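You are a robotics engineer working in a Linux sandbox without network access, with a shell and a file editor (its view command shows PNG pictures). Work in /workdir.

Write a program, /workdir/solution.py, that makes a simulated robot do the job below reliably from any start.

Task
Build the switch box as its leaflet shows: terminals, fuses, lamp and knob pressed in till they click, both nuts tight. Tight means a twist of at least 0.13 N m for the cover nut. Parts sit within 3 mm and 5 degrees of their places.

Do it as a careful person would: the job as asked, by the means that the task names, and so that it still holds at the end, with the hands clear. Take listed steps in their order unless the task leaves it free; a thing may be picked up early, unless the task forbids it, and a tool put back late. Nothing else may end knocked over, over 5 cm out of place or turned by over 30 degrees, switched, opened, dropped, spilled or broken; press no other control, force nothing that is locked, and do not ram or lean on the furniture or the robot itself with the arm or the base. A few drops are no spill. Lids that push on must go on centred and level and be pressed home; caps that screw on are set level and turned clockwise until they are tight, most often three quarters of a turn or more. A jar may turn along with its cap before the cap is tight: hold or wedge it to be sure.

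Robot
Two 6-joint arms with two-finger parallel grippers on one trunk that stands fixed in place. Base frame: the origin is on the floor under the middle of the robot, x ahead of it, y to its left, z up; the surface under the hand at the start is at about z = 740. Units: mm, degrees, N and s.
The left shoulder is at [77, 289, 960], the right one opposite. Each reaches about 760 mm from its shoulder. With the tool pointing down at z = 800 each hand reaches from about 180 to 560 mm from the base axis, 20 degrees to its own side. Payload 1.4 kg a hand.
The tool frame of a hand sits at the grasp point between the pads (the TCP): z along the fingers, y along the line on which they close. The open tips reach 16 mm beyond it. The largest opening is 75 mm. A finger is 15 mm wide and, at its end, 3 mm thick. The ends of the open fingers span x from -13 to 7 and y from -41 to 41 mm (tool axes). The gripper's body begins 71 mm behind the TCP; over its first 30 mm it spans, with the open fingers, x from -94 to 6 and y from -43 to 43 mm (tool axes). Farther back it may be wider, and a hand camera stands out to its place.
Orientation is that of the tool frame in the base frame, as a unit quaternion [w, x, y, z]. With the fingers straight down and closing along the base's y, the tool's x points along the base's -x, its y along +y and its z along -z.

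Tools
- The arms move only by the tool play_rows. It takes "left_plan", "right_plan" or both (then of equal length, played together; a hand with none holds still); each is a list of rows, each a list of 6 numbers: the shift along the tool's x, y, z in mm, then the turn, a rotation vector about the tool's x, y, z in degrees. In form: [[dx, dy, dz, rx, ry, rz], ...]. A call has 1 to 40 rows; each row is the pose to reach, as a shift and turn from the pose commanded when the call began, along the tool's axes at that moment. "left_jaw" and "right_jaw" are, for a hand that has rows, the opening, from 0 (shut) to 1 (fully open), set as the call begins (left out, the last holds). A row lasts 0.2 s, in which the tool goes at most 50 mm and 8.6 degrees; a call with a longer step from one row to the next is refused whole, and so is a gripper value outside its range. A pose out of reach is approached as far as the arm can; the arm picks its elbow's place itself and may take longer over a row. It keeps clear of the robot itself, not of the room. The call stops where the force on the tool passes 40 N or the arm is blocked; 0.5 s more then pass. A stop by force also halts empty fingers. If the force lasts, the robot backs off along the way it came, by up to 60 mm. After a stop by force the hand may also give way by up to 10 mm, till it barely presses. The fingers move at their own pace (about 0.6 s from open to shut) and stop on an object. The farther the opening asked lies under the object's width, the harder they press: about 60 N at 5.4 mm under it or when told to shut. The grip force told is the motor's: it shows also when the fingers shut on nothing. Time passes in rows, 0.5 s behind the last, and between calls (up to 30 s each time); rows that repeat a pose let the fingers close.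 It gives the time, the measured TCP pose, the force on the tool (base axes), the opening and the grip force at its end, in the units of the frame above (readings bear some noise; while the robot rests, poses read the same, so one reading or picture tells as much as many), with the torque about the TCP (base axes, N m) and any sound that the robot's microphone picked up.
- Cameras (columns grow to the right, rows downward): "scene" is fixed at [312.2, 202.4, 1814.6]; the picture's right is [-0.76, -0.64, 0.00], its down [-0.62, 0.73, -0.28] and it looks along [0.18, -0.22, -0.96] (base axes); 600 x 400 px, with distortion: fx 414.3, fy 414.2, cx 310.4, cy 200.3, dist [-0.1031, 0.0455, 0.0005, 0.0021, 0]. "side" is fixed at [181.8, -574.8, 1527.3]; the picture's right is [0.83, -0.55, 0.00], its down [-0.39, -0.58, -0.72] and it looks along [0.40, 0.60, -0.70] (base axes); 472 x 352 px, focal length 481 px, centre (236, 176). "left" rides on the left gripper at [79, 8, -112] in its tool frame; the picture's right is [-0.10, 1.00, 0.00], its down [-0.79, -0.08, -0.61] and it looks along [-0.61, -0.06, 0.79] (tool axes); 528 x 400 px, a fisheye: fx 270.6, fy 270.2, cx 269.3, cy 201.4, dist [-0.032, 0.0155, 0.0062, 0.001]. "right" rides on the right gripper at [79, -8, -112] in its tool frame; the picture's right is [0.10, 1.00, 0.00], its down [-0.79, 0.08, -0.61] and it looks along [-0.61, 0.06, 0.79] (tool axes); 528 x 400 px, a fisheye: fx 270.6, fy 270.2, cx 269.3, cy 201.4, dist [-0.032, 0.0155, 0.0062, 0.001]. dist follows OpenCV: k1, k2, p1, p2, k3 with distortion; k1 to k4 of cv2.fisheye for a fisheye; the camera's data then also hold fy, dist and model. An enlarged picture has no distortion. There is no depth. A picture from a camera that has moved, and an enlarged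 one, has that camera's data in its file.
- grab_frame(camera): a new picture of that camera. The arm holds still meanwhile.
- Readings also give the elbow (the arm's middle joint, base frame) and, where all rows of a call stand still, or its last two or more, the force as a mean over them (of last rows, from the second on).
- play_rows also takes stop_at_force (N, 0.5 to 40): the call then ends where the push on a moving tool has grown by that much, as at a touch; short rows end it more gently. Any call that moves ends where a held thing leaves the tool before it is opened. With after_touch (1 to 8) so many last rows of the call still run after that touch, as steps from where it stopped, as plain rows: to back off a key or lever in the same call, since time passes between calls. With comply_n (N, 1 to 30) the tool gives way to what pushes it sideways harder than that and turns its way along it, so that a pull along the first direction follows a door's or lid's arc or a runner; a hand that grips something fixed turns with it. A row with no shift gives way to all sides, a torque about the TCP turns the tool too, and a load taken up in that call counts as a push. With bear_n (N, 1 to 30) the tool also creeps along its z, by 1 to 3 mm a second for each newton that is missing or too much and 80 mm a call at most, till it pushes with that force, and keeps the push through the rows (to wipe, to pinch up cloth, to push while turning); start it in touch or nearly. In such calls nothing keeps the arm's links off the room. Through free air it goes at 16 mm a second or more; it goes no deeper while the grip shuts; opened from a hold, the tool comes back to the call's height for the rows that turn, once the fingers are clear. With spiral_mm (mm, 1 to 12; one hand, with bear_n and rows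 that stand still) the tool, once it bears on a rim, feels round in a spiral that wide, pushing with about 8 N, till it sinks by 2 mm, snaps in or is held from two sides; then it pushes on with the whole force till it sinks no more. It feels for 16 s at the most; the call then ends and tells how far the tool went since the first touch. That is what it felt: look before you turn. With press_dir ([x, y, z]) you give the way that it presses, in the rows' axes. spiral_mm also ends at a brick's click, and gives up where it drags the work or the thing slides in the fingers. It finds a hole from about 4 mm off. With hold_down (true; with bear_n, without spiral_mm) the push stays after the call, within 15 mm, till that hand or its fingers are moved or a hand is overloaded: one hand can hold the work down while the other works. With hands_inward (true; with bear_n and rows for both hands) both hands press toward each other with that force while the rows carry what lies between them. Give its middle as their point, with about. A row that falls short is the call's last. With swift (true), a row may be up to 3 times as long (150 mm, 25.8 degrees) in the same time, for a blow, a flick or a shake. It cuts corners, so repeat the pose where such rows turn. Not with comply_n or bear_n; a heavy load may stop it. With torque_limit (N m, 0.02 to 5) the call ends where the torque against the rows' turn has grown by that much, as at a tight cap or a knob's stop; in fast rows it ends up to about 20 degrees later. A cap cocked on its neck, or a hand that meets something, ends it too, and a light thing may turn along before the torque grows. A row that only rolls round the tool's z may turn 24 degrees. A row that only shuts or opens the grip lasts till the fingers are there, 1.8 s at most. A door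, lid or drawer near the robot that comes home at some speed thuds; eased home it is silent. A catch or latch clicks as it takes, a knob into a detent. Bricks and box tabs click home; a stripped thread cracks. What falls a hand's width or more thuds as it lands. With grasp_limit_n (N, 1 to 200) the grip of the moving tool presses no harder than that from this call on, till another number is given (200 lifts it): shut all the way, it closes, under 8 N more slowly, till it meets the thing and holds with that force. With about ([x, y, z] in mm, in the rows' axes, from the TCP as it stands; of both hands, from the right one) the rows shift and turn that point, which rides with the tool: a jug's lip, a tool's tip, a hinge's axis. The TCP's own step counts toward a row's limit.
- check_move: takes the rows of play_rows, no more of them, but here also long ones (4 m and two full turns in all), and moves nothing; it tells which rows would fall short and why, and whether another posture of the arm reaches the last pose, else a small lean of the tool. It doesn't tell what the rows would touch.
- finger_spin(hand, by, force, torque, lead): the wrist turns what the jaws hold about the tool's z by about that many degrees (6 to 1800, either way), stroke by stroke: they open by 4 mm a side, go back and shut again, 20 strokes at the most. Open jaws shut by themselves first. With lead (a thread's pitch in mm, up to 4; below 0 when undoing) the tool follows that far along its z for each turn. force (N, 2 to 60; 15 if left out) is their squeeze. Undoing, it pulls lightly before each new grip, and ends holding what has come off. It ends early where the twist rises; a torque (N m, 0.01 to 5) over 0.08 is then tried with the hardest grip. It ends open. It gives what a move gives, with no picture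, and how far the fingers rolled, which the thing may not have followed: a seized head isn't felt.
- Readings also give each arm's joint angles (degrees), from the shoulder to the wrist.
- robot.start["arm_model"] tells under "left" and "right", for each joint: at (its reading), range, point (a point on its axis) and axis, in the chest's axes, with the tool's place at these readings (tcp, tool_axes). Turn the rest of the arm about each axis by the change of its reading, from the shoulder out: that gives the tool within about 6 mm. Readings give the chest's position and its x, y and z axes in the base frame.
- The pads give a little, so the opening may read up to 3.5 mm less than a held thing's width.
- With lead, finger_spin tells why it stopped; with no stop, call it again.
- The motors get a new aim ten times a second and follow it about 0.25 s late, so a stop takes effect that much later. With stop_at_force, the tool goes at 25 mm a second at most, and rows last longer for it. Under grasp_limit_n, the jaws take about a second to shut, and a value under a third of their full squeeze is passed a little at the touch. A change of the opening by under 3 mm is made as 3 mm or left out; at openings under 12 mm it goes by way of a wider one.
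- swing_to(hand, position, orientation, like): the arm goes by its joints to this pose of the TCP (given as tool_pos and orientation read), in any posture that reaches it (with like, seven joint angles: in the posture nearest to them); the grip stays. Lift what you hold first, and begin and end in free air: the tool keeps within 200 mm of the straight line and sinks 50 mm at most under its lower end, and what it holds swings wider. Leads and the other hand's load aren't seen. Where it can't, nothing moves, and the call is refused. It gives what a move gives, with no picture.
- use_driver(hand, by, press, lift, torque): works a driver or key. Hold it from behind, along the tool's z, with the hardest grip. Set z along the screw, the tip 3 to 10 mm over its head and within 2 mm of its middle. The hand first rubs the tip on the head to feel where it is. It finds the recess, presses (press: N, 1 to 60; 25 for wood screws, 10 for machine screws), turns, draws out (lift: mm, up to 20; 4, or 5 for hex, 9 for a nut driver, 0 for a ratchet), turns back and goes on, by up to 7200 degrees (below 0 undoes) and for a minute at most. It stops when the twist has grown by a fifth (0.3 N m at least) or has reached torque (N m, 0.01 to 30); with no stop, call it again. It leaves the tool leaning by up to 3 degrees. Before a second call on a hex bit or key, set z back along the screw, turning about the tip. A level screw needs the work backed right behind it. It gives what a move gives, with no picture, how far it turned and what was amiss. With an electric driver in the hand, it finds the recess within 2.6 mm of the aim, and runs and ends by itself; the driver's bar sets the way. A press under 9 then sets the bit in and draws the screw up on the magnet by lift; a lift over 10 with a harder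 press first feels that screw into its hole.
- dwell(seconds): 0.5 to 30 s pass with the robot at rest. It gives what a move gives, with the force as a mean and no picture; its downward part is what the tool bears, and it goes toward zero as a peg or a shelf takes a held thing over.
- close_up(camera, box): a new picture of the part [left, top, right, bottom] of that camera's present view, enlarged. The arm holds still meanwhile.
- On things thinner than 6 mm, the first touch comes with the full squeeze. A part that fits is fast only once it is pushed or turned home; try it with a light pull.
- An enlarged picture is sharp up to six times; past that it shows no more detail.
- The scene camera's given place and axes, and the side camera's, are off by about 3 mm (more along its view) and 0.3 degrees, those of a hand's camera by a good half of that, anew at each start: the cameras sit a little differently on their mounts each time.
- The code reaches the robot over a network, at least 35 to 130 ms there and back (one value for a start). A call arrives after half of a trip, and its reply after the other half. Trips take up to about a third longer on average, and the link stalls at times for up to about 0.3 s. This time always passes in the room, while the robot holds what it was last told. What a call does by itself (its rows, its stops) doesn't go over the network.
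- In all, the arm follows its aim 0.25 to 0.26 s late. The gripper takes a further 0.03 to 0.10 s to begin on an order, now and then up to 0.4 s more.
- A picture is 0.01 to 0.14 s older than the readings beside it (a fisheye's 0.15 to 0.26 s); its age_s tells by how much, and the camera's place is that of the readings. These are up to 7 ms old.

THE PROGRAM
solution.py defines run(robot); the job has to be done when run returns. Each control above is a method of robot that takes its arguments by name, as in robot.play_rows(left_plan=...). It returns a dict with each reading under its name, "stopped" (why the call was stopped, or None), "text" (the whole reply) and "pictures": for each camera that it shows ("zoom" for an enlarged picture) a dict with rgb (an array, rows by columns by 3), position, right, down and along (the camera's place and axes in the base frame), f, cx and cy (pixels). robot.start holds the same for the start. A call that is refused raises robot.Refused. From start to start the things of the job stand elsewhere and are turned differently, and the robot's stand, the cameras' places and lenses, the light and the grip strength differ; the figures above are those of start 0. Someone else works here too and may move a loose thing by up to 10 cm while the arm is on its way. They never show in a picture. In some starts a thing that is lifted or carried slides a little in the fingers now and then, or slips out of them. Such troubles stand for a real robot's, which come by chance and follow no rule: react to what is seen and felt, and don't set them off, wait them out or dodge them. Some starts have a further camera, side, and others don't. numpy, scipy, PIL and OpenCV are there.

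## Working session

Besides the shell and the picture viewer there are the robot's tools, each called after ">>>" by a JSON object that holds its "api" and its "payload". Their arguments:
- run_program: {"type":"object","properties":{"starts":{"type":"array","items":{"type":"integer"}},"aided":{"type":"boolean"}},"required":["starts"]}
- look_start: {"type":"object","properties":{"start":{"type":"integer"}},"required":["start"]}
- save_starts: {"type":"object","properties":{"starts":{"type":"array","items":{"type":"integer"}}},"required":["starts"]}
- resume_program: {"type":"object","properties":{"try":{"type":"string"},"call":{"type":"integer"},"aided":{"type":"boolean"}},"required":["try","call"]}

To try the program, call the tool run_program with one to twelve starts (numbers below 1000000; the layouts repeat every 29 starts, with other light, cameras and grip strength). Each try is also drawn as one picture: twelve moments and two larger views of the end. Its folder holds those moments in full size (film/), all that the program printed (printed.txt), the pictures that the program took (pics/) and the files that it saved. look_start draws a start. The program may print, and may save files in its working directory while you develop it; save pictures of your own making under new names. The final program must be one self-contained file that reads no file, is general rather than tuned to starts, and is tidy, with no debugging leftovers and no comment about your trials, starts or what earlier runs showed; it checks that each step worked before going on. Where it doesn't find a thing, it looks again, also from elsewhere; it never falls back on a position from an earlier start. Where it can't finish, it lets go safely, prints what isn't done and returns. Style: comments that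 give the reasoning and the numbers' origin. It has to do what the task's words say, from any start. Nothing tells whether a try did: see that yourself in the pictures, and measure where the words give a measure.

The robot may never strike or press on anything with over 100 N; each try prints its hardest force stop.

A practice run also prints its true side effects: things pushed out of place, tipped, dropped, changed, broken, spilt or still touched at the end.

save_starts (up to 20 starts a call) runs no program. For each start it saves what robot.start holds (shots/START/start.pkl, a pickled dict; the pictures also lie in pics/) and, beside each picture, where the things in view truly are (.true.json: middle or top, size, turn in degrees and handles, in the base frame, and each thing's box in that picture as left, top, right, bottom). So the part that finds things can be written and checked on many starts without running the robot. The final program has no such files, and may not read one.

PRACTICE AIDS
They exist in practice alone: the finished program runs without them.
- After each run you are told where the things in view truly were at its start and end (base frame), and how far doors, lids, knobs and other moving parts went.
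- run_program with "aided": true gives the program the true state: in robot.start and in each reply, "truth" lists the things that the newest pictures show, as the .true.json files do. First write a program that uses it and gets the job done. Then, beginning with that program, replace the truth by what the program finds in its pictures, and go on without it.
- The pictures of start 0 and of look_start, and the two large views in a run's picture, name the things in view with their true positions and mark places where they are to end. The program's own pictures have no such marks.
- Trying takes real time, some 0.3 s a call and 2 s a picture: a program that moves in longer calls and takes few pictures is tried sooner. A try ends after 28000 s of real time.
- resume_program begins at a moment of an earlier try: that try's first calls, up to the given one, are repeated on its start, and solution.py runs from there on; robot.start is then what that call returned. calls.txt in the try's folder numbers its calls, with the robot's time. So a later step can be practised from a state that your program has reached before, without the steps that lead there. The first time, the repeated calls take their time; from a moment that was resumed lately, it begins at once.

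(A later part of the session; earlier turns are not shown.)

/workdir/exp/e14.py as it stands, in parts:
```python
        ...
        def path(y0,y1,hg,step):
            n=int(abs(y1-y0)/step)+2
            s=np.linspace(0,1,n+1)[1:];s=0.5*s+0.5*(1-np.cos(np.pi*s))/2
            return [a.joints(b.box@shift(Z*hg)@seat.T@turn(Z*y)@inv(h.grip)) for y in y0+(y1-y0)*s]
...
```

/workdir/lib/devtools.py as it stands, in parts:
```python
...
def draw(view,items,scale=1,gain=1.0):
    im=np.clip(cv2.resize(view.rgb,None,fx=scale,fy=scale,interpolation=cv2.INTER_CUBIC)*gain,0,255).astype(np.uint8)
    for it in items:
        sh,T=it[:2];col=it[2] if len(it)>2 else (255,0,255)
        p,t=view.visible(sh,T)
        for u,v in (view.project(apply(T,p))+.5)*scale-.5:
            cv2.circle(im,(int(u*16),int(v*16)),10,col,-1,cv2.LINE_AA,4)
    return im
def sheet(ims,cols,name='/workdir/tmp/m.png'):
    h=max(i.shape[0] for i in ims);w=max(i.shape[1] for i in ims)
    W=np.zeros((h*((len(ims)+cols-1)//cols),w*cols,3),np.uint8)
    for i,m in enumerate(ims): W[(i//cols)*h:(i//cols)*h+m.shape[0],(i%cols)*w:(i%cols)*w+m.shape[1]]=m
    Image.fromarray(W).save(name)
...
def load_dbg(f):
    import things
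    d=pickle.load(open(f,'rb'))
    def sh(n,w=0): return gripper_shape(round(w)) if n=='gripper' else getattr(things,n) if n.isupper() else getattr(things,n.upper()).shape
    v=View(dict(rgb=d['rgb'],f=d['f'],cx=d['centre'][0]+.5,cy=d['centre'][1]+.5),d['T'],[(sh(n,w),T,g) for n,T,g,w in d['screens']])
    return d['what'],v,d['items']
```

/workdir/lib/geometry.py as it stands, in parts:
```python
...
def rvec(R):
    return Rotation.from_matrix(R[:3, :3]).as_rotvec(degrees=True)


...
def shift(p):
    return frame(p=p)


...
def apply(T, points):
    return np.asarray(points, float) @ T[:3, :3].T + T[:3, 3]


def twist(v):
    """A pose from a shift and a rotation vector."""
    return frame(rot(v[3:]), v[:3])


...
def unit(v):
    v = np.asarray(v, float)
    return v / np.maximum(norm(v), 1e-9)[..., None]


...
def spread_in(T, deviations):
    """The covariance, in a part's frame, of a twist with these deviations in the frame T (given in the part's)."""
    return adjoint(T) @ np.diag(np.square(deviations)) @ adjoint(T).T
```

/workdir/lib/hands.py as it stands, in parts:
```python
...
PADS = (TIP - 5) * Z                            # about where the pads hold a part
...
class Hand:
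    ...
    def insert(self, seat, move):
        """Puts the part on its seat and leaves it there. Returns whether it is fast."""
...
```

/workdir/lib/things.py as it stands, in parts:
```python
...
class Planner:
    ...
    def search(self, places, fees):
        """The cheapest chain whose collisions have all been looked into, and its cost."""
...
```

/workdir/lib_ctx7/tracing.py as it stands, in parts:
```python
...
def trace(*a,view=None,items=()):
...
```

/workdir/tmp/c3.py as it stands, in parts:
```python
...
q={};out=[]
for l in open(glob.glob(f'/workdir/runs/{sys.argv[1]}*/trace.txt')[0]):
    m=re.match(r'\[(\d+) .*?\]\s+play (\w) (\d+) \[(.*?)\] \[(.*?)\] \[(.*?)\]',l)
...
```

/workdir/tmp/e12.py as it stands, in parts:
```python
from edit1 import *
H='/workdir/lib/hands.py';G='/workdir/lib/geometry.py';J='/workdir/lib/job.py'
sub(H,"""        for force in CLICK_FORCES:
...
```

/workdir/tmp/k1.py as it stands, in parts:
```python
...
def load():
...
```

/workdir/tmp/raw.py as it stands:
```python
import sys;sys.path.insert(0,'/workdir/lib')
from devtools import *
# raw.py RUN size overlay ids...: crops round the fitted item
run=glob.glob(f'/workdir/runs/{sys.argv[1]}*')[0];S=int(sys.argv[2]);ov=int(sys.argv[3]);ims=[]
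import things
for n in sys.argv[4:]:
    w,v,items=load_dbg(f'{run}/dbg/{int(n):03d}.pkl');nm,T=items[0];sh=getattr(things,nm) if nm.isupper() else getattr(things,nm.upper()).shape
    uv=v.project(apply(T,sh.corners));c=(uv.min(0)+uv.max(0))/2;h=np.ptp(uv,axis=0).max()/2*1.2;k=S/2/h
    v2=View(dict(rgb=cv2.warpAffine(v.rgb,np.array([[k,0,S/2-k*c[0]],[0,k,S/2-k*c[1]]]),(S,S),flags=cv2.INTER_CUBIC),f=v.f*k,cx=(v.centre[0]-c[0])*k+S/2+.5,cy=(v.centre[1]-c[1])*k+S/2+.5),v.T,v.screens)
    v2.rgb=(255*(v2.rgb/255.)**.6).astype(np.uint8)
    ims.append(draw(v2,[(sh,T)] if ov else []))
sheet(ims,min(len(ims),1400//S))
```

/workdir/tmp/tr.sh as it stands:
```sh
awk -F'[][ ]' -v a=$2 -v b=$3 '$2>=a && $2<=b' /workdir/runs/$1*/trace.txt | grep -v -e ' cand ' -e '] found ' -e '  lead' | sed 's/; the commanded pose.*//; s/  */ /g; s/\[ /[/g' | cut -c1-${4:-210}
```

```bash
cd /workdir; cp -r lib lib_ctx9; python3 tmp/raw.py 034 460 1 163 166 170 291 298 302; grep -n -e ' grip ' -e landed -e 'refit' -e 'at grasp' -e ' shut' runs/034_start85/trace.txt | sed 's/  */ /g; s/\[ /[/g' | cut -c1-200 | tail -90
```

```text
2466:[1117 3389s] grip fluted knob 26.40 90 0.61 0.07 [-0.27 0.1 0.39 -0.04 0.39 0.05] #216
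2469:[1118 3392s] landed [0.6 0. 0. ] [-0.83 0.49 -9.41 0.32 -0.19 0.06] [-5. 3.5 5.1] [-37.4 49.61 73.78 59.57 46.6 98.51] 
2479:[1124 3406s] grip fluted knob 26.40 86 0.62 0.03 [0.07 0.01 -0.12 0.08 0.8 -0.09] #218
2484:[1126 3410s] landed [0. 0. 0.] [-0.45 0.35 -9.63 0.43 -0.91 0.65] [-3.9 4.2 4. ] [-37.72 49.87 73.37 60.09 46.9 98. ] 
2494:[1132 3424s] grip fluted knob 26.40 86 0.65 0.05 [-0.02 0.07 0.03 0.1 0.57 -0.11] #220
2499:[1134 3429s] landed [-0. -0.6 -0. ] [-0.21 0.29 -9.28 0.99 0.05 -0.57] [-4.2 2.6 3.9] [-37.97 50.09 73.32 60.73 47.41 100.3 ] 
2509:[1140 3442s] grip fluted knob 26.40 84 0.61 0.10 [0.16 0.02 -0.29 0.14 1.15 -0.17] #222
2526:[1148 3457s] landed [0. 0.6 0. ] [0.31 0.58 -9.38 0.71 -1.08 0.72] [-2.8 2. 3.8] [-38.29 50.65 72.67 61.1 48.21 98.8 ] 
2536:[1154 3471s] grip fluted knob 26.40 83 0.61 0.07 [0.02 -0.12 -0.05 0.01 0.56 -0.02] #224
2556:[1164 3488s] grip fluted knob 26.40 83 0.65 0.06 [-0.15 0.11 0.23 -0.02 0. 0.04] #225
2563:[1168 3495s] grip fluted knob 26.40 83 0.64 0.09 [0.21 -0.14 -0.28 0.02 0.03 -0.03] #228
2580:[1176 3508s] landed [-1.2 -0. -0. ] [0.56 1.93 -9.41 0.66 0.23 -0.59] [-2.6 2.1 3.9] [-38.69 51.49 71.81 62.81 49.31 102.1 ] 
2590:[1182 3522s] grip fluted knob 26.40 82 0.64 0.04 [0.05 -0.07 -0.08 0.06 0.68 -0.08] #230
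2607:[1190 3536s] landed [1.2 0. 0. ] [-0.8 0.73 -9.75 0.96 0.8 -1.08] [-3. 2.8 5.5] [-38.8 51.61 71.88 62.87 50. 103.01] 
2647:[1220 3598s] refit fluted knob 119 0.68 0.48 [424.26 -167.95 760.8 ] [-0.43 0.11 0.8 ] [-0.08 -0.41 0. ] [29.04 29.06 29.12 29.1 7.82 3.36 10.22 9.43] #232
2662:[1226 3608s] at grasp [-1.71 2.03 0.16 -0.68 -0.1 -0.72] 
2664:[1227 3610s] shut 26.20 60.30 
2669:[1230 3624s] grip fluted knob 26.20 85 0.56 1.83 [2.25 -0.12 -2.99 0.27 -1.41 -0.3 ] #233
2676:[1234 3632s] grip fluted knob 26.20 83 0.76 0.54 [-0.26 0.01 1.66 -0.05 2.81 0.05] #236
2696:[1244 3651s] grip fluted knob 26.20 83 0.69 0.01 [0.04 -0.01 -0.09 -0.07 0.05 0.08] #237
2703:[1248 3659s] grip fluted knob 26.20 84 0.55 0.05 [0.36 -0. -0.54 -0.05 0.11 0.06] #240
2723:[1258 3681s] grip fluted knob 26.20 83 0.72 0.04 [-0.32 -0.02 0.47 -0.01 -0.09 0. ] #241
2730:[1262 3689s] grip fluted knob 26.20 83 0.54 0.03 [0.13 -0.02 -0.19 -0.09 0.13 0.12] #244
2747:[1270 3707s] landed [0.6 0. 0. ] [0.43 0.54 -9.99 0.22 0.08 -0.34] [-3.4 -2.8 4.4] [35.32 58.96 61.97 24.79 40.81 44.1 ] 
2757:[1276 3723s] grip fluted knob 26.20 83 0.53 0.03 [0.16 -0. -0.3 -0.07 0.12 0.09] #246
2774:[1284 3738s] landed [0. 0. 0.] [0.96 0.6 -9.64 0.41 -0.11 -0.65] [-4.9 -5. 4. ] [35.27 59.19 61.5 25.2 41. 44.2 ] 
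2784:[1290 3753s] grip fluted knob 26.00 83 0.58 0.01 [-0.02 -0.03 -0.04 0.02 0.2 -0.03] #248
2795:[1295 3771s] landed [-0. -0.6 -0. ] [-0.56 0.21 -9.59 0.54 0.19 -0.23] [-5.5 -2.9 3.5] [35.3 59.09 61.81 24.51 40.51 43.9 ] 
2805:[1301 3790s] grip fluted knob 26.00 83 0.63 0.11 [-0.01 0.16 0.07 0.02 0.13 -0. ] #250
2818:[1307 3803s] landed [0. 0.6 0. ] [-0.71 -0.18 -10.05 -0.75 0.8 -1.66] [-3.2 -2.6 2.9] [34.93 58.99 62.68 23.39 42.51 45.3 ] 
2828:[1313 3821s] grip fluted knob 26.00 84 0.64 0.04 [0.09 -0.07 -0.15 -0.07 0.27 0.08] #252
2841:[1319 3834s] landed [0. 0. 0.] [-1.48 -1.27 -9.48 0.14 0.17 -0.34] [-5.2 -4.1 3.4] [35.21 59.21 62.1 23.49 41.4 43.7 ] 
2851:[1325 3851s] grip fluted knob 26.00 85 0.61 0.02 [0.02 -0.02 -0.07 -0.07 0.38 0.08] #254
2856:[1327 3856s] landed [-1.2 -0. -0. ] [0.7 -0.04 -9.65 0.5 0.08 -0.39] [-5.6 -4. 3.1] [35.17 58.63 63.21 22.9 41.29 43.7 ] 
2866:[1333 3874s] grip fluted knob 26.00 82 0.68 0.06 [-0.35 -0.05 0.51 -0.05 -0.02 0.06] #256
2873:[1336 3882s] landed [1.2 0. 0. ] [-1.12 0.22 -9.5 0.03 0.9 -0.64] [-5.3 -3.3 2.8] [35.09 58.2 64.41 21.41 41.3 44.2 ] 
2913:[1366 3945s] refit fluted knob 90 0.63 0.23 [427.61 -168.44 760.7 ] [-0.17 0.44 0.69] [0.22 -0.15 0. ] [11.22 20.48 20.37 21.2 9.74 9.4 9.32 9.35] #258
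2930:[1373 3953s] at grasp [-3.44 0.41 -2.83 -0.31 -0.7 -1.23] 
2932:[1374 3955s] shut 26.20 60.50 
2938:[1378 3975s] grip fluted knob 26.20 63 0.67 1.17 [1.45 0.02 -1.91 -0.29 3.71 -0.24] #259
2945:[1382 3983s] grip fluted knob 26.20 63 0.67 0.05 [0.07 0.04 -0.16 -0.16 0.03 -0.11] #262
2965:[1392 4013s] grip fluted knob 26.20 56 0.68 0.99 [-1.04 0.16 2.35 -0.13 2.22 -0.06] #263
2972:[1396 4019s] grip fluted knob 26.20 50 0.77 0.42 [-0.33 0.03 0.52 0.05 3.66 0.04] #266
3021:[1430 4094s] refit fluted knob 119 0.60 0.61 [435.78 -169.17 760.7 ] [0.31 -0.61 0.7 ] [-0.43 -0.25 -0.01] [21.32 21.32 21.48 20.55 2.89 3.5 7.57 6.96] #268
3032:[1434 4099s] at grasp [1.2 0.46 0.1 0.13 -0.98 -0.26] 
3034:[1435 4100s] shut 26.20 59.40 
3039:[1438 4111s] grip fluted knob 26.00 78 0.61 0.38 [0.8 -0.13 -1.36 0.14 0.75 -0.07] #269
3046:[1442 4118s] grip fluted knob 26.00 78 0.60 0.10 [0.35 -0.04 -0.67 0.08 0.78 -0.05] #272
3051:[1444 4123s] landed [0. 0. 0.] [-0.02 -0.28 -11.13 0.36 0.3 -0.67] [-1.1 -0.7 3.3] [43.82 56.97 59.97 28.08 1.71 3.9 ] 
3061:[1450 4139s] grip fluted knob 26.00 78 0.61 0.07 [0.12 -0.01 -0.2 -0.19 0.26 0.14] #274
3064:[1451 4142s] landed [-0.6 -0. -0. ] [-0.22 -0.21 -10.47 0.18 0.16 -0.71] [-3.1 -2.9 2.8] [43.6 56.75 60.62 27.3 1.6 3.8 ] 
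3074:[1457 4158s] grip fluted knob 26.00 79 0.60 0.11 [-0.07 0.09 0.05 0.22 0.28 -0.16] #276
3081:[1460 4167s] landed [0.6 0. 0. ] [-0.56 -0.2 -10.37 0.01 0.68 -0.59] [-3.2 -3.4 3.6] [43.77 56.1 62.19 25.59 1.49 3.7 ] 
3091:[1466 4183s] grip fluted knob 26.00 80 0.59 0.00 [0.04 -0.01 -0.05 0.03 -0.01 -0.02] #278
3096:[1468 4188s] landed [0. 0. 0.] [-0.82 -0.46 -10.99 0.03 0.52 -0.32] [-3.3 -3.9 3.8] [43.73 56.29 61.77 26.07 1.51 3.4 ] 
3106:[1474 4202s] grip fluted knob 26.00 79 0.58 0.01 [-0.04 0.04 0.06 0.05 0.09 -0.04] #280
3111:[1476 4208s] landed [-0. -0.6 -0. ] [-0.05 -0.34 -10.84 0.07 0.32 -0.28] [-0.4 0.6 3.7] [43.73 56.47 61.39 26.3 1.61 3.2 ] 
3121:[1482 4224s] grip fluted knob 26.00 78 0.59 0.24 [-0.01 -0.13 0.02 -0.33 0.21 0.25] #282
3126:[1484 4229s] landed [0. 0.6 0. ] [-0.7 -1.37 -10.39 -0.04 0.07 -1.02] [-4.3 -3.7 3.6] [43.68 56.52 61.4 26.09 1.99 4. ] 
3136:[1490 4245s] grip fluted knob 26.00 80 0.61 0.02 [0.06 0.02 -0.16 -0.07 0.35 0.06] #284
3143:[1493 4251s] landed [0. 0. 0.] [-0.39 -0.45 -10.37 0.27 0.46 0.59] [-2.3 -3.6 4.3] [44.12 55.92 62.73 24.92 0.3 2.7 ] 
3153:[1499 4268s] grip fluted knob 26.00 80 0.61 0.01 [-0.07 -0.04 0.11 -0.01 -0.03 0. ] #286
3162:[1503 4277s] landed [-1.2 -0. -0. ] [0.41 -0.81 -10.28 0.14 0.44 -0.35] [-1.5 -2.2 5.4] [44.16 55.69 63.21 24.61 0.89 3.4 ] 
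3172:[1509 4293s] grip fluted knob 26.00 78 0.60 0.04 [-0.05 0.1 0.11 0.03 -0.14 -0.02] #288
3177:[1511 4299s] landed [1.2 0. 0. ] [-1.57 -1.05 -10.22 -0.18 1.13 0.24] [-2.6 -2.3 5. ] [44.07 55.58 63.72 23.63 0.39 3. ] 
3218:[1542 4367s] refit fluted knob 118 0.66 0.57 [436.17 -168.55 760.53] [-0.16 1.11 0.53] [-0.45 -0.12 -0. ] [26.8 26.74 26.67 26.7 0.72 4.65 4.7 4.68] #290
3229:[1546 4373s] at grasp [-0.92 1.6 -1.17 0.2 0.07 0.22] 
3231:[1547 4374s] shut 26.00 59.90 
3236:[1550 4388s] grip fluted knob 26.00 85 0.52 0.70 [0.16 0.14 -0.48 -0.54 2.7 0.31] #291
3243:[1554 4399s] grip fluted knob 26.00 86 0.58 0.02 [0.16 -0.03 -0.25 -0.05 0.04 0.03] #294
3250:[1557 4406s] landed [0. 0. 0.] [-0.92 0.11 -10.24 1.16 -0.14 -0.13] [-3.3 1.9 3.4] [-31.51 44.06 78.23 52.65 31.4 89.49] 
3260:[1563 4420s] grip fluted knob 26.00 86 0.56 0.17 [0.12 -0.05 -0.18 -0.33 0.19 0.21] #296
3265:[1565 4424s] landed [-0.6 -0. -0. ] [-0.15 0.03 -10.34 -0.29 -0.74 0.89] [-1.8 1.6 4.8] [-31.96 44.53 77.66 53.15 32.61 88.61] 
3275:[1571 4438s] grip fluted knob 26.00 86 0.59 0.05 [-0.15 0.06 0.15 0.15 0.37 -0.09] #298
3282:[1574 4445s] landed [0.6 0. 0. ] [-0.31 1.18 -10.22 0.41 0.61 -0.2 ] [-3.6 2.9 3.8] [-32.3 43.86 78.95 52.07 33.11 90.2 ] 
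3292:[1580 4458s] grip fluted knob 26.00 86 0.58 0.07 [-0.05 -0.07 0.09 -0.19 0.04 0.12] #300
3299:[1583 4465s] landed [0. 0. 0.] [-1.02 -0.02 -9.97 -0.26 -1.17 1.82] [-4.6 2.6 4. ] [-31.86 44.51 77.73 52.82 32.68 87.4 ] 
3309:[1589 4478s] grip fluted knob 26.00 86 0.56 0.01 [0.1 0.01 -0.21 0.03 0.35 -0.02] #302
3312:[1590 4481s] landed [-0. -0.6 -0. ] [1.93 1.19 -4.2 0.29 -0.51 0.34] [-2.5 1.3 1.7] [-32.45 44.51 79.21 51.71 32.92 89.7 ] 
3327:[1599 4507s] refit fluted knob 83 0.66 0.45 [488.76 113.39 805.14] [-0.14 0.04 -0.56] [0.16 0.26 -0. ] [20.06 20.45 20.15 20.17 -14.2 16.76 16.72 16.74] #304
3336:[1602 4517s] refit pilot lamp 162 0.73 0.16 [558.17 -228.6 768.87] [0.03 -0.37 0.87] [-0.04 -0.12 0. ] [38.94 38.93 38.94 38.9 2.64 6.1 -2.92 2.87] #305
3349:[1607 4523s] at grasp [-6.81 -0.04 -6.35 0.04 0.35 -0.07] 
3365:[1628 4548s] refit pilot lamp 189 0.63 1.69 [557.95 -227.18 770.7 ] [0.41 0.78 2.7 ] [0.07 -0.48 0. ] [23.56 23.64 23.55 23.56 11.57 12.47 13.29 11.6 ] #307
3380:[1634 4555s] at grasp [-3.23 -0.04 -3.05 -0.63 0.16 -0.56] 
3382:[1635 4557s] shut 15.40 59.60 
3387:[1638 4566s] grip pilot lamp 15.40 80 0.62 0.36 [0.91 -0.07 -0.06 0.36 -1.75 0.18] #308
3394:[1642 4572s] grip pilot lamp 15.40 80 0.72 1.41 [0.79 -0.32 -1.13 0.78 -0.96 0.4 ] #311
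3407:[1648 4583s] landed [0. 0. 0.] [0.06 0.36 -10.86 0.98 0.53 -2.72] [-5.2 -3.1 1.1] [25.55 66.01 46.41 64.01 27.61 -96.3 ] 
3421:[1656 4606s] refit pilot lamp 190 0.75 6.32 [487.26 33.2 798.92] [-0.62 0.09 2.12] [-0.06 -0.85 0. ] [33.22 32.01 32.15 32.01 28.38 28.84 28.22 28.84] #313
3438:[1665 4620s] refit pilot lamp 65 0.82 3.91 [487.21 33.4 796.36] [-0.56 -0.13 -0.44] [0.05 -0.34 0. ] [21.83 21.83 21.82 21.82 18.64 18.64 18.64 18.65] #315
```

View /workdir/tmp/m.png

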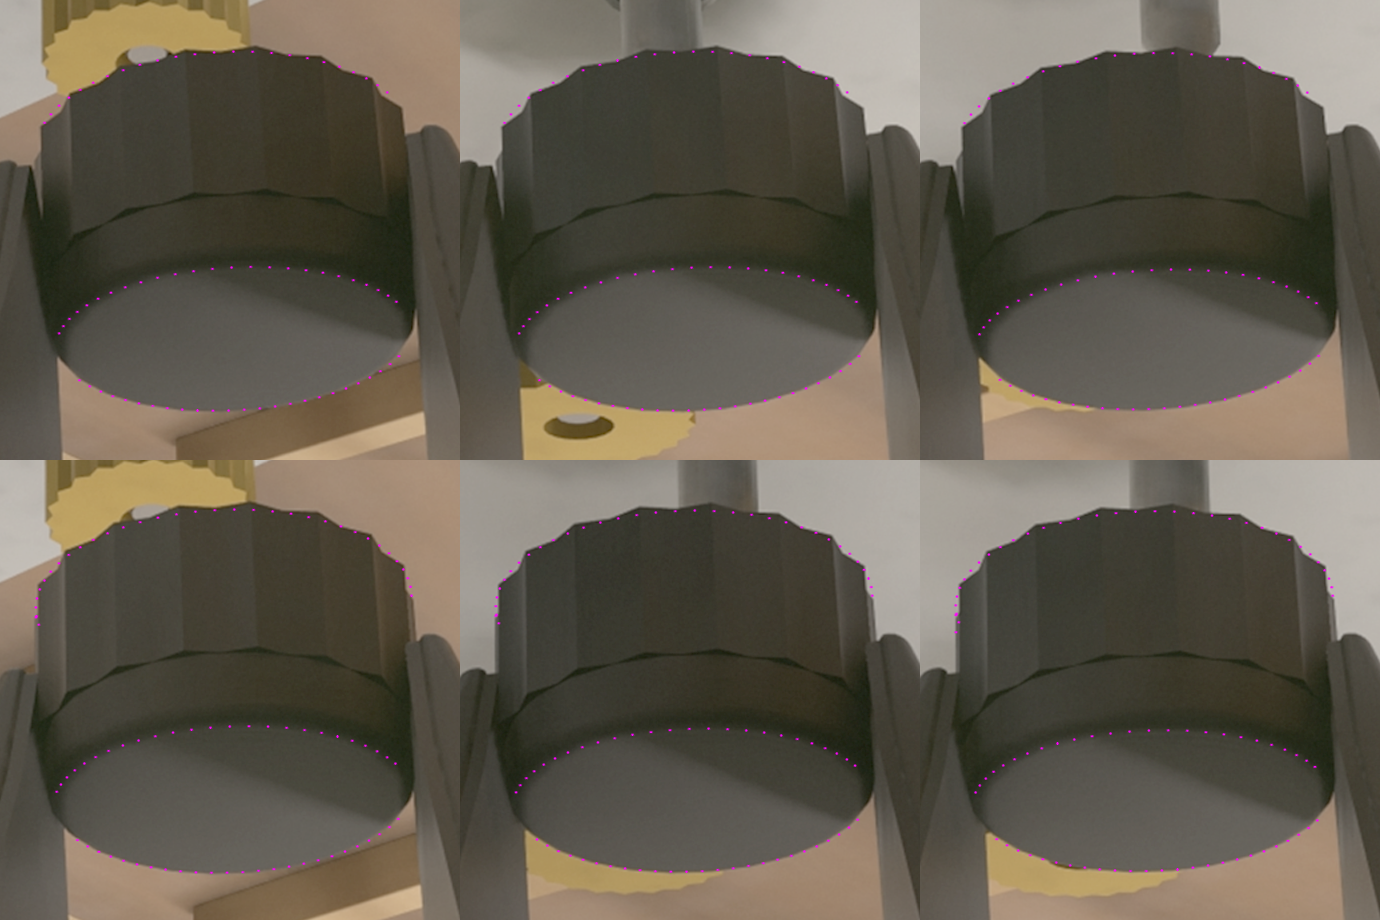

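```bash
cd /workdir; cat > tmp/g1.py <<'EOF'
import sys,re;sys.path.insert(0,'/workdir/lib')
from devtools import *
import things,hands
from hands import PADS
run=glob.glob(f'/workdir/runs/{sys.argv[1]}*')[0]
L=open(run+'/trace.txt').read().split('\n')
def nums(s): return np.array([float(x) for x in s.split()])
G0=None
for l in L:
    if '] shut ' in l: G0=None;print('--- pick')
    m=re.search(r'\] grip (.*?) ([\d.]+) (\d+) ([\d.]+) ([\d.]+) \[(.*?)\]\s+#(\d+)',l)
    if m and (len(sys.argv)<3 or any(a in m[1] for a in sys.argv[2:])):
        w,v,items=load_dbg(f'{run}/dbg/{int(m[7]):03d}.pkl');nm,T=items[0];kind=getattr(things,nm.upper());sh=kind.shape
        tool=v.screens[0][1];G=inv(tool)@T
        if G0 is None: G0=inv(shift(PADS)@twist(nums(m[6]))@shift(-PADS))@G
        los=unit(T[:3,3]-v.T[:3,3]);out=[]
        def rep(T2):
            d=apply(T2,kind.foot)-apply(tool@G0,kind.foot)
            return f"los {d@los:5.1f} dz {d[2]:5.1f} sw {rvec(inv(tool)@T2@inv(G0))[1]:4.1f}"
        out.append(rep(T))
        for sw in (0.7,):
            sp=spread_in(inv(G0)@shift(PADS),(3,.5,3,.7,sw,.7))
            f=max((Fit([v],sh,s,sp,prior=tool@G0) for s in (T,tool@G0)),key=lambda f:f.found)
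            out.append(rep(f.T)+f" f {f.found:.2f}/{m[4]} sd {np.sqrt(los@T[:3,:3]@f.spread[:3,:3]@T[:3,:3].T@los):.1f}")
        print(m[7],m[1][:10],f"el {np.degrees(np.arcsin(-los[2])):.0f}",' | '.join(out));last=m[1]
    m=re.search(r'\] landed \[(.*?)\] \[(.*?)\]',l)
    if m and G0 is not None: print('      landed',nums(m[1]),nums(m[2])[:3])
EOF
python3 tmp/g1.py 034 knob nut lamp | cut -c1-150 | awk '!(/--- pick/ && p){print} {p=/--- pick/}' | head -150
```

```text
--- pick
108 cover nut el 46 los  -0.3 dz   0.2 sw  0.3 | los  -0.4 dz   0.2 sw  0.0 f 0.52/0.51 sd 0.6
111 cover nut el 48 los  -0.3 dz   0.2 sw -0.1 | los  -0.3 dz   0.2 sw -0.1 f 0.54/0.53 sd 0.6
      landed [0. 0. 0.] [ 1.98 -0.3  -8.6 ]
--- pick
121 cover nut el 23 los   0.4 dz  -0.7 sw  0.1 | los   0.4 dz  -0.7 sw  0.0 f 0.73/0.73 sd 0.6
124 cover nut el 23 los  -0.7 dz  -0.3 sw -0.1 | los  -0.7 dz  -0.2 sw -0.1 f 0.69/0.69 sd 0.6
      landed [0. 0. 0.] [ -0.46   0.1  -14.53]
126 cover nut el 23 los  -0.5 dz  -0.4 sw  0.2 | los  -0.4 dz  -0.4 sw  0.1 f 0.74/0.75 sd 0.5
      landed [-0.6 -0.  -0. ] [ -0.01  -0.17 -14.35]
128 cover nut el 23 los  -0.8 dz  -0.2 sw  0.4 | los  -0.7 dz  -0.2 sw  0.3 f 0.71/0.71 sd 0.6
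      landed [0.6 0.  0. ] [ -0.94   0.33 -14.31]
130 cover nut el 22 los  -0.6 dz  -0.3 sw  0.6 | los  -0.4 dz  -0.4 sw  0.4 f 0.74/0.75 sd 0.6
      landed [0. 0. 0.] [ -0.6    0.06 -14.1 ]
132 cover nut el 22 los  -0.6 dz  -0.3 sw  0.8 | los  -0.5 dz  -0.3 sw  0.6 f 0.73/0.74 sd 0.6
      landed [-0.  -0.6 -0. ] [ -0.33   0.77 -14.18]
134 cover nut el 22 los  -0.8 dz  -0.2 sw  0.9 | los  -0.6 dz  -0.3 sw  0.7 f 0.73/0.74 sd 0.5
      landed [0.  0.6 0. ] [ -0.32   0.11 -14.24]
136 cover nut el 22 los  -0.8 dz  -0.2 sw  1.0 | los  -0.7 dz  -0.2 sw  0.7 f 0.71/0.72 sd 0.6
      landed [0. 0. 0.] [ -0.69   0.33 -13.86]
138 cover nut el 22 los  -0.8 dz  -0.2 sw  1.2 | los  -0.7 dz  -0.2 sw  0.8 f 0.72/0.73 sd 0.6
      landed [-1.2 -0.  -0. ] [  0.41  -0.49 -14.2 ]
140 cover nut el 22 los  -0.8 dz  -0.2 sw  1.4 | los  -0.6 dz  -0.3 sw  1.0 f 0.72/0.73 sd 0.6
      landed [1.2 0.  0. ] [ -1.95   0.04 -14.15]
--- pick
143 cover nut el 26 los   0.7 dz  -0.8 sw -0.2 | los   0.6 dz  -0.7 sw -0.1 f 0.66/0.67 sd 0.6
146 cover nut el 25 los   0.1 dz  -0.5 sw -0.1 | los   0.1 dz  -0.5 sw -0.0 f 0.70/0.71 sd 0.5
      landed [0. 0. 0.] [  1.15  -0.12 -13.71]
--- pick
163 fluted kno el 29 los  -2.2 dz   1.6 sw  2.5 | los   0.2 dz   0.5 sw  0.1 f 0.52/0.63 sd 0.6
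166 fluted kno el 26 los  -2.0 dz   1.5 sw  2.5 | los   0.5 dz   0.4 sw  0.0 f 0.52/0.65 sd 0.6
      landed [0. 0. 0.] [ -0.24   0.84 -10.42]
168 fluted kno el 26 los  -2.1 dz   1.5 sw  2.8 | los   0.8 dz   0.3 sw  0.1 f 0.49/0.62 sd 0.6
      landed [-0.6 -0.  -0. ] [  0.73   0.5  -10.62]
170 fluted kno el 25 los  -2.1 dz   1.4 sw  3.2 | los   1.1 dz   0.2 sw  0.2 f 0.51/0.62 sd 0.6
      landed [0.6 0.  0. ] [ -0.41   0.87 -10.26]
172 fluted kno el 25 los  -2.1 dz   1.4 sw  3.3 | los   1.3 dz   0.1 sw  0.2 f 0.51/0.63 sd 0.6
      landed [0. 0. 0.] [ -0.35   0.51 -10.32]
174 fluted kno el 25 los  -2.2 dz   1.4 sw  3.8 | los   1.7 dz  -0.1 sw  0.3 f 0.50/0.61 sd 0.6
      landed [-0.  -0.6 -0. ] [ -0.31   0.55 -10.18]
176 fluted kno el 25 los  -2.4 dz   1.5 sw  4.3 | los   1.8 dz  -0.1 sw  0.5 f 0.49/0.60 sd 0.6
      landed [0.  0.6 0. ] [ -0.5    0.52 -10.15]
178 fluted kno el 24 los  -2.5 dz   1.5 sw  4.7 | los   2.4 dz  -0.4 sw  0.4 f 0.47/0.61 sd 0.6
      landed [0. 0. 0.] [ -0.63   0.17 -10.11]
180 fluted kno el 23 los  -2.4 dz   1.4 sw  4.8 | los   2.6 dz  -0.4 sw  0.5 f 0.46/0.60 sd 0.6
      landed [-1.2 -0.  -0. ] [  0.54   0.69 -10.1 ]
182 fluted kno el 23 los  -2.7 dz   1.5 sw  5.6 | los   3.1 dz  -0.6 sw  0.7 f 0.42/0.59 sd 0.6
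      landed [1.2 0.  0. ] [ -0.93   0.67 -10.22]
--- pick
185 fluted kno el 22 los  -2.5 dz   0.7 sw  1.1 | los  -1.0 dz   0.1 sw -0.0 f 0.64/0.62 sd 0.6
188 fluted kno el 21 los  -2.9 dz   0.8 sw  1.4 | los  -1.0 dz   0.2 sw  0.2 f 0.64/0.64 sd 0.5
189 fluted kno el 21 los  -2.9 dz   0.8 sw  1.4 | los  -0.7 dz   0.1 sw -0.1 f 0.69/0.64 sd 0.5
192 fluted kno el 21 los  -3.2 dz   0.9 sw  1.7 | los  -1.0 dz   0.1 sw  0.2 f 0.66/0.61 sd 0.5
      landed [-0.6 -0.  -0. ] [ -0.81  -0.6  -11.04]
194 fluted kno el 20 los  -3.6 dz   1.0 sw  1.9 | los  -0.2 dz  -0.1 sw -0.1 f 0.65/0.62 sd 0.6
      landed [0.6 0.  0. ] [ -0.61  -1.02 -10.44]
196 fluted kno el 20 los  -3.5 dz   0.9 sw  2.2 | los  -0.2 dz  -0.2 sw  0.2 f 0.65/0.62 sd 0.6
      landed [0. 0. 0.] [ -0.25  -0.74 -10.63]
198 fluted kno el 19 los  -3.7 dz   1.0 sw  2.6 | los   0.3 dz  -0.3 sw -0.0 f 0.62/0.62 sd 0.6
      landed [-0.  -0.6 -0. ] [ -0.39  -0.38 -10.63]
200 fluted kno el 19 los  -3.9 dz   1.0 sw  2.8 | los   0.5 dz  -0.4 sw -0.0 f 0.63/0.59 sd 0.6
      landed [0.  0.6 0. ] [ -0.14  -0.39 -10.79]
202 fluted kno el 19 los  -3.6 dz   0.9 sw  2.7 | los   0.2 dz  -0.3 sw  0.3 f 0.62/0.64 sd 0.6
      landed [0. 0. 0.] [ -0.2   -0.21 -10.73]
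204 fluted kno el 19 los  -3.6 dz   0.9 sw  2.9 | los   0.3 dz  -0.3 sw  0.4 f 0.64/0.61 sd 0.6
      landed [-1.2 -0.  -0. ] [  0.66   0.22 -11.19]
206 fluted kno el 19 los  -3.9 dz   1.0 sw  3.3 | los   0.7 dz  -0.5 sw  0.4 f 0.62/0.60 sd 0.6
      landed [1.2 0.  0. ] [ -1.34  -0.37 -10.9 ]
--- pick
209 fluted kno el 15 los  -2.0 dz   0.2 sw  1.7 | los   0.2 dz  -0.4 sw  0.4 f 0.62/0.59 sd 0.5
212 fluted kno el 13 los  -2.0 dz   0.1 sw  1.7 | los   0.3 dz  -0.4 sw  0.4 f 0.62/0.58 sd 0.5
      landed [0. 0. 0.] [ -0.19   1.1  -10.35]
214 fluted kno el 12 los  -2.9 dz   0.3 sw  2.6 | los   0.6 dz  -0.5 sw  0.9 f 0.61/0.62 sd 0.5
      landed [-0.6 -0.  -0. ] [  0.92   1.38 -10.24]
216 fluted kno el 11 los  -2.5 dz   0.1 sw  3.0 | los   0.6 dz  -0.4 sw  1.3 f 0.62/0.61 sd 0.5
      landed [0.6 0.  0. ] [-0.83  0.49 -9.41]
218 fluted kno el 11 los  -2.8 dz   0.2 sw  3.8 | los  -3.6 dz   1.0 sw  0.5 f 0.50/0.62 sd 0.5
      landed [0. 0. 0.] [-0.45  0.35 -9.63]
220 fluted kno el 11 los  -2.8 dz   0.1 sw  4.3 | los  -4.0 dz   1.2 sw  0.7 f 0.67/0.65 sd 0.4
      landed [-0.  -0.6 -0. ] [-0.21  0.29 -9.28]
222 fluted kno el 10 los  -3.4 dz   0.2 sw  5.5 | los  -2.6 dz   1.0 sw  0.3 f 0.35/0.61 sd 0.6
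      landed [0.  0.6 0. ] [ 0.31  0.58 -9.38]
224 fluted kno el 9 los  -3.5 dz   0.1 sw  6.1 | los   5.7 dz  -1.2 sw  1.0 f 0.31/0.61 sd 0.7
225 fluted kno el 9 los  -3.3 dz   0.1 sw  6.1 | los   6.1 dz  -1.3 sw  1.3 f 0.33/0.65 sd 0.8
228 fluted kno el 9 los  -3.6 dz   0.1 sw  6.1 | los   5.5 dz  -1.1 sw  0.9 f 0.29/0.64 sd 0.7
      landed [-1.2 -0.  -0. ] [ 0.56  1.93 -9.41]
230 fluted kno el 8 los  -3.8 dz   0.1 sw  6.8 | los   2.9 dz  -0.3 sw  0.2 f 0.23/0.64 sd 0.8
      landed [1.2 0.  0. ] [-0.8   0.73 -9.75]
--- pick
233 fluted kno el 9 los  -3.5 dz   0.3 sw -1.4 | los  -3.4 dz   0.0 sw -0.4 f 0.50/0.56 sd 0.5
236 fluted kno el 10 los  -2.4 dz  -0.5 sw  1.4 | los  -1.7 dz  -0.6 sw  1.1 f 0.74/0.76 sd 0.5
237 fluted kno el 7 los  -2.5 dz  -0.6 sw  1.5 | los  -2.1 dz  -0.6 sw  1.2 f 0.66/0.69 sd 0.5
240 fluted kno el 7 los  -3.2 dz  -0.5 sw  1.6 | los  -3.2 dz  -0.2 sw  0.3 f 0.49/0.55 sd 0.5
241 fluted kno el 7 los  -2.6 dz  -0.5 sw  1.5 | los  -2.1 dz  -0.6 sw  1.2 f 0.70/0.72 sd 0.5
244 fluted kno el 7 los  -2.9 dz  -0.5 sw  1.6 | los  -3.4 dz  -0.0 sw -0.3 f 0.55/0.54 sd 0.5
      landed [0.6 0.  0. ] [ 0.43  0.54 -9.99]
246 fluted kno el 7 los  -3.2 dz  -0.5 sw  1.7 | los  -3.2 dz  -0.2 sw  0.4 f 0.50/0.53 sd 0.5
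      landed [0. 0. 0.] [ 0.96  0.6  -9.64]
248 fluted kno el 7 los  -3.3 dz  -0.4 sw  1.9 | los  -3.4 dz   0.0 sw -0.1 f 0.56/0.58 sd 0.5
      landed [-0.  -0.6 -0. ] [-0.56  0.21 -9.59]
250 fluted kno el 6 los  -3.2 dz  -0.5 sw  2.1 | los  -3.6 dz  -0.0 sw  0.0 f 0.56/0.63 sd 0.5
      landed [0.  0.6 0. ] [ -0.71  -0.18 -10.05]
252 fluted kno el 6 los  -3.5 dz  -0.5 sw  2.3 | los  -3.7 dz   0.1 sw -0.1 f 0.53/0.64 sd 0.5
      landed [0. 0. 0.] [-1.48 -1.27 -9.48]
254 fluted kno el 6 los  -3.6 dz  -0.5 sw  2.7 | los  -3.7 dz   0.1 sw  0.0 f 0.59/0.61 sd 0.5
      landed [-1.2 -0.  -0. ] [ 0.7  -0.04 -9.65]
256 fluted kno el 6 los  -3.0 dz  -0.5 sw  2.7 | los  -3.5 dz   0.1 sw  0.2 f 0.56/0.68 sd 0.5
      landed [1.2 0.  0. ] [-1.12  0.22 -9.5 ]
--- pick
259 fluted kno el 80 los  -2.4 dz   2.6 sw  3.7 | los  -0.4 dz   0.5 sw  0.2 f 0.54/0.67 sd 0.5
262 fluted kno el 84 los  -2.6 dz   2.7 sw  3.7 | los   1.5 dz  -1.4 sw -0.8 f 0.53/0.67 sd 0.4
263 fluted kno el 83 los  -0.1 dz   0.4 sw  6.0 | los   1.8 dz  -1.7 sw -0.7 f 0.61/0.68 sd 0.4
266 fluted kno el 86 los   0.3 dz  -0.1 sw  9.6 | los  -0.7 dz   0.8 sw  0.1 f 0.52/0.77 sd 0.5
--- pick
269 fluted kno el 21 los  -1.7 dz   0.6 sw  0.8 | los  -1.0 dz   0.3 sw  0.2 f 0.62/0.61 sd 0.5
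272 fluted kno el 22 los  -2.6 dz   0.9 sw  1.5 | los  -0.6 dz   0.2 sw  0.2 f 0.60/0.60 sd 0.6
      landed [0. 0. 0.] [ -0.02  -0.28 -11.13]
274 fluted kno el 21 los  -2.9 dz   1.0 sw  1.8 | los  -0.9 dz   0.3 sw  0.3 f 0.62/0.61 sd 0.5
      landed [-0.6 -0.  -0. ] [ -0.22  -0.21 -10.47]
276 fluted kno el 21 los  -2.8 dz   1.0 sw  2.1 | los  -0.6 dz   0.2 sw  0.2 f 0.62/0.60 sd 0.5
      landed [0.6 0.  0. ] [ -0.56  -0.2  -10.37]
278 fluted kno el 20 los  -2.9 dz   1.0 sw  2.1 | los  -0.1 dz   0.0 sw -0.2 f 0.61/0.59 sd 0.5
      landed [0. 0. 0.] [ -0.82  -0.46 -10.99]
280 fluted kno el 20 los  -2.8 dz   0.9 sw  2.1 | los  -0.0 dz  -0.0 sw -0.1 f 0.63/0.58 sd 0.5
      landed [-0.  -0.6 -0. ] [ -0.05  -0.34 -10.84]
282 fluted kno el 20 los  -2.8 dz   0.9 sw  2.4 | los   0.1 dz  -0.0 sw  0.1 f 0.65/0.59 sd 0.5
      landed [0.  0.6 0. ] [ -0.7   -1.37 -10.39]
284 fluted kno el 20 los  -3.1 dz   1.0 sw  2.7 | los   0.3 dz  -0.1 sw -0.1 f 0.63/0.61 sd 0.5
      landed [0. 0. 0.] [ -0.39  -0.45 -10.37]
286 fluted kno el 20 los  -2.9 dz   1.0 sw  2.7 | los   0.1 dz  -0.0 sw  0.2 f 0.63/0.61 sd 0.5
      landed [-1.2 -0.  -0. ] [  0.41  -0.81 -10.28]
288 fluted kno el 20 los  -2.8 dz   0.9 sw  2.5 | los   0.1 dz  -0.0 sw  0.3 f 0.63/0.60 sd 0.5
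      landed [1.2 0.  0. ] [ -1.57  -1.05 -10.22]
--- pick
291 fluted kno el 29 los  -1.0 dz   0.4 sw  2.7 | los   0.7 dz  -0.5 sw  0.2 f 0.51/0.52 sd 0.5
294 fluted kno el 27 los  -1.3 dz   0.4 sw  2.7 | los   0.6 dz  -0.4 sw  0.1 f 0.55/0.58 sd 0.5
      landed [0. 0. 0.] [ -0.92   0.11 -10.24]
296 fluted kno el 26 los  -1.6 dz   0.5 sw  2.9 | los   0.6 dz  -0.4 sw  0.2 f 0.55/0.56 sd 0.5
      landed [-0.6 -0.  -0. ] [ -0.15   0.03 -10.34]
298 fluted kno el 26 los  -1.4 dz   0.5 sw  3.3 | los   0.8 dz  -0.5 sw  0.3 f 0.53/0.59 sd 0.5
      landed [0.6 0.  0. ] [ -0.31   1.18 -10.22]
300 fluted kno el 26 los  -1.4 dz   0.4 sw  3.3 | los   0.7 dz  -0.5 sw  0.4 f 0.53/0.58 sd 0.5
      landed [0. 0. 0.] [-1.02 -0.02 -9.97]
302 fluted kno el 26 los  -1.6 dz   0.5 sw  3.7 | los   0.9 dz  -0.5 sw  0.3 f 0.49/0.56 sd 0.5
      landed [-0.  -0.6 -0. ] [ 1.93  1.19 -4.2 ]
--- pick
308 pilot lamp el 82 los  -0.5 dz   0.5 sw -1.7 | los   0.2 dz  -0.2 sw -0.6 f 0.57/0.62 sd 0.6
311 pilot lamp el 84 los  -1.9 dz   1.8 sw -2.7 | los   0.2 dz  -0.2 sw -0.6 f 0.54/0.72 sd 0.6
      landed [0. 0. 0.] [  0.06   0.36 -10.86]
```

```bash
cd /workdir; python3 tmp/raw.py 034 700 1 233 259 209 290
```

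```text
(no output)
```

View /workdir/tmp/m.png

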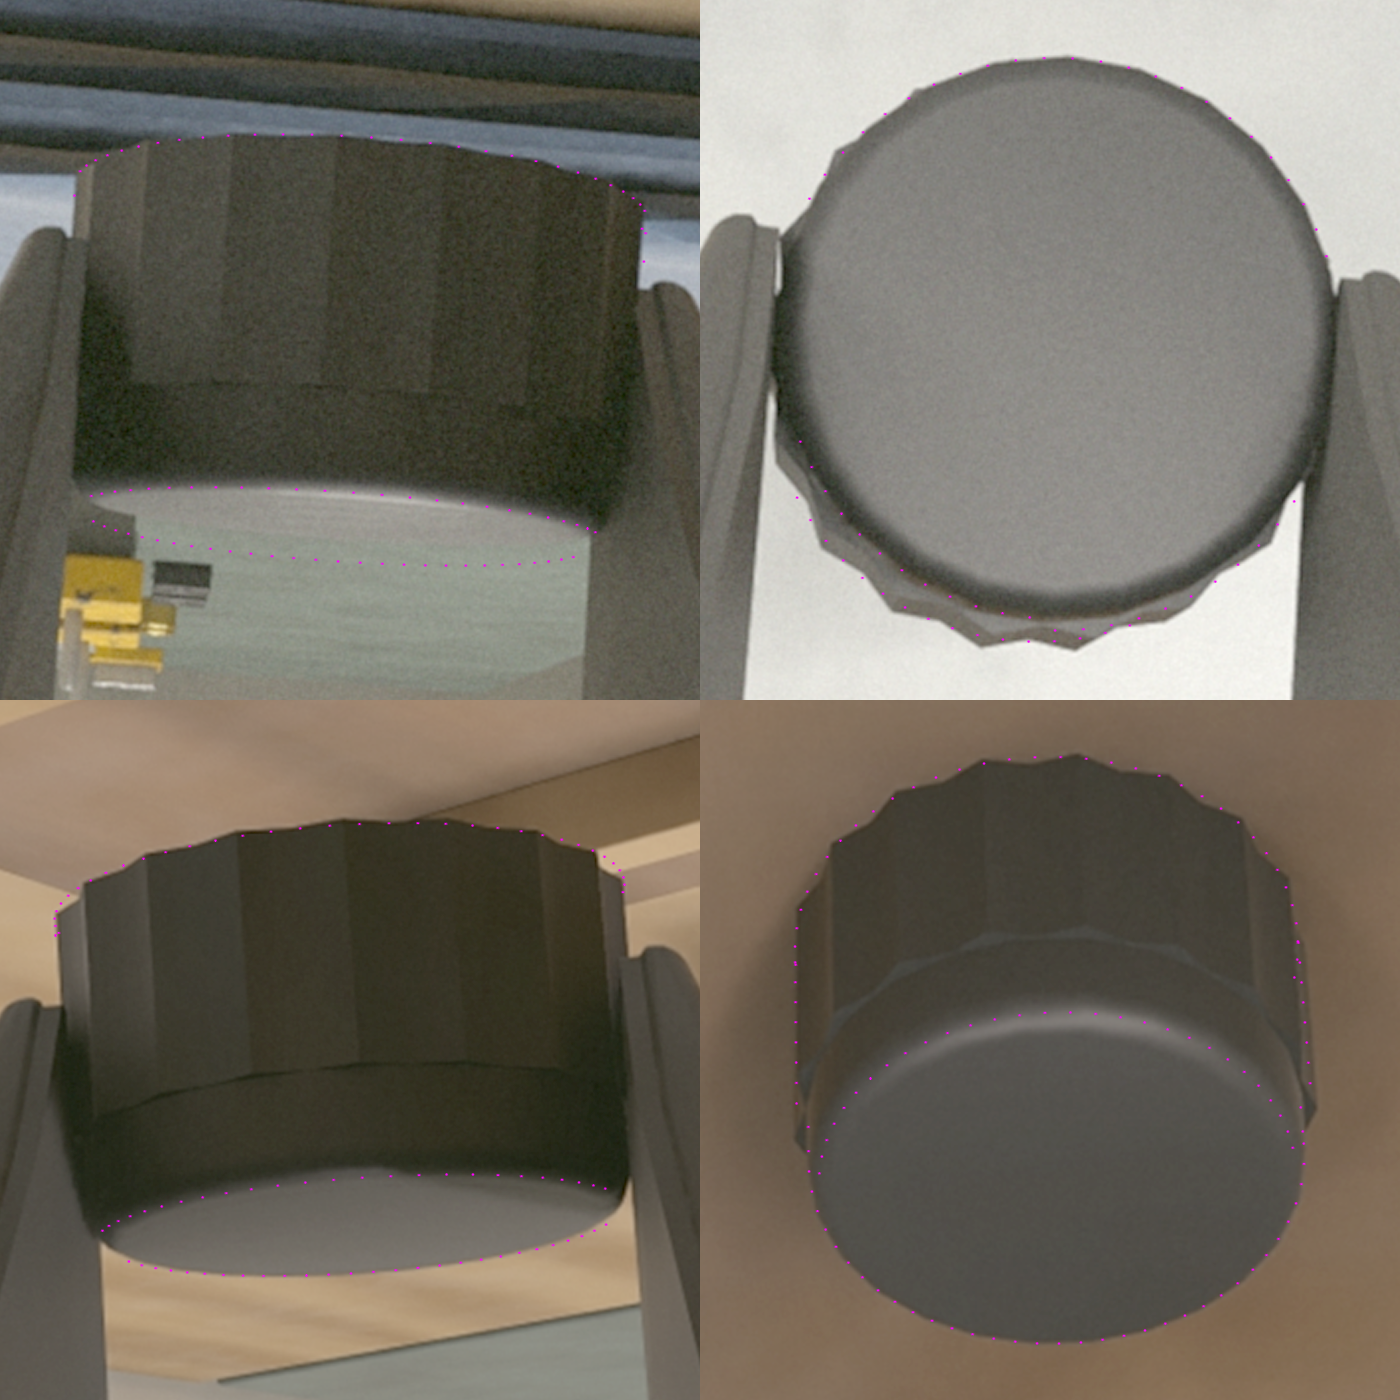

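```bash
cd /workdir; tmp/tr.sh 034 599 625 200 | grep -v -e play | head -40; cat > tmp/g2.py <<'EOF'
import sys,re;sys.path.insert(0,'/workdir/lib')
from devtools import *
import things
run=glob.glob(f'/workdir/runs/{sys.argv[1]}*')[0];ims=[]
for n in sys.argv[2:]:
    w,v,items=load_dbg(f'{run}/dbg/{int(n):03d}.pkl');nm,T=items[0];sh=getattr(things,nm) if nm.isupper() else getattr(things,nm.upper()).shape
    d=pickle.load(open(f'{run}/dbg/{int(n):03d}.pkl','rb'))
    B=[s[1] for s in d['screens'] if s[0]=='BOX'][0]
    v.screens=[s for s in v.screens if s[0] is not BOX]
    k=700/v.rgb.shape[1]
    v.rgb=(255*(v.rgb/255.)**.8).astype(np.uint8)
    ims.append(draw(v,[(sh,T),(BOX,B,(0,255,0))],k))
sheet(ims,2)
EOF
python3 tmp/g2.py 034 123 124 145 146
```

```text
[599 1862s] refit cover nut 130 0.56 0.86 [522.49 143.77 804.06] [-0.24 -0.07 0.16] [0.26 -0.15 -0.01] [17.46 17.46 17.55 17.53 -16.8 14.49 14.36 14.38] #119
[599 1862s] INSPECT cover nut [-0.14 0.2 0.16 -0.06 -0.29 -0.01] 0.56 
[599 1862s] truth [([519.0, 147.0, 803.0], [796.0, 811.0], 171.0, 0), ([520.0, 71.0, 781.0], [752.0, 810.0], -90.0, 0)] 
[599 1862s] CKPT 599 cover nut t= 1134.80 
[599 1863s] PLAN cover nut 1.58 ['r w21 d1.5 CD35>CD35 (0.0,0.4)'] 
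[602 1875s] refit cover nut 148 0.70 1.04 [366.86 -84.93 761.37] [-0.17 -1.92 2.07] [-0.23 0.06 -0. ] [32.85 32.85 32.78 32.8 -14.52 1.7 1.72 1.74] #120
[603 1877s] settle 0 [-1.01 2.78 1.17 0.29 -0.39 0.08] 
[604 1878s] settle 1 [-0.71 1.46 0.78 0.19 -0.19 -0.07] 
[605 1878s] settle 2 [-0.2 0.83 -0.06 -0.06 0.1 -0.42] 
[606 1880s] settle 0 [-0.51 1.11 2.49 0.11 -0.02 -0.2 ] 
[607 1881s] settle 1 [-0.62 0.82 1.81 0.01 0.07 -0.18] 
[608 1882s] settle 2 [-0.29 0.54 0.58 -0.13 0.16 -0.23] 
[608 1882s] at grasp [0.03 1.37 1.17 -0.32 0.41 -0.58] 
[609 1883s] shut 20.10 59.90 
[612 1894s] grip cover nut 20.10 99 0.73 0.09 [0.31 -0.07 0.65 -0.07 0.06 0.07] #121
[613 1895s] learn right 1 374 0.95 2.77 [-0.35 -0.38 -0.7 -0.03 0.04 0.17] #122
[613 1895s] box [-1.6 0.78 0. 0. -0. 0.35] 
[615 1901s] learn right 1 221 0.90 4.45 [-0.57 0.55 0.46 0.09 0.02 -0. ] #123
[615 1901s] box [-1.81 0.99 0. 0. -0. 0.34] 
[616 1903s] grip cover nut 20.10 99 0.69 0.18 [0.54 -0.05 -0.94 0.17 -0.19 -0.1 ] #124
[616 1903s] settle 0 [-0.5 5.04 0.97 0.28 0.04 0.06] 
[617 1905s] settle 1 [1.12 1.26 0.73 -0.18 -0.08 -0.1 ] 
[618 1907s] settle 2 [1.3 1.29 0.85 -0.15 -0.12 -0.08] 
[619 1909s] settle 3 [1.18 1. 0.83 -0.18 -0.09 -0.09] 
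[620 1910s] settle 4 [1.14 0.96 0.85 -0.18 -0.09 -0.09] 
[621 1912s] settle 5 [1.22 1.01 0.85 -0.17 -0.09 -0.09] 
[622 1914s] settle 6 [1.29 1.05 0.89 -0.17 -0.09 -0.09] 
[623 1917s] settle 7 [-0.12 0.17 0.8 -0.33 0.16 -0.09] 
[624 1921s] landed [0. 0. 0.] [-0.46 0.1 -14.53 -0.52 0.51 -0.28] [-4.1 -2.1 3.4] [31.84 45.46 80.28 20.2 1.81 3.6 ] 
[625 1925s] press 2 [-0.29 0.19 -14.08 -0.44 0.39 -0.28] [-5.2 -3.3 5.7] [] 
```

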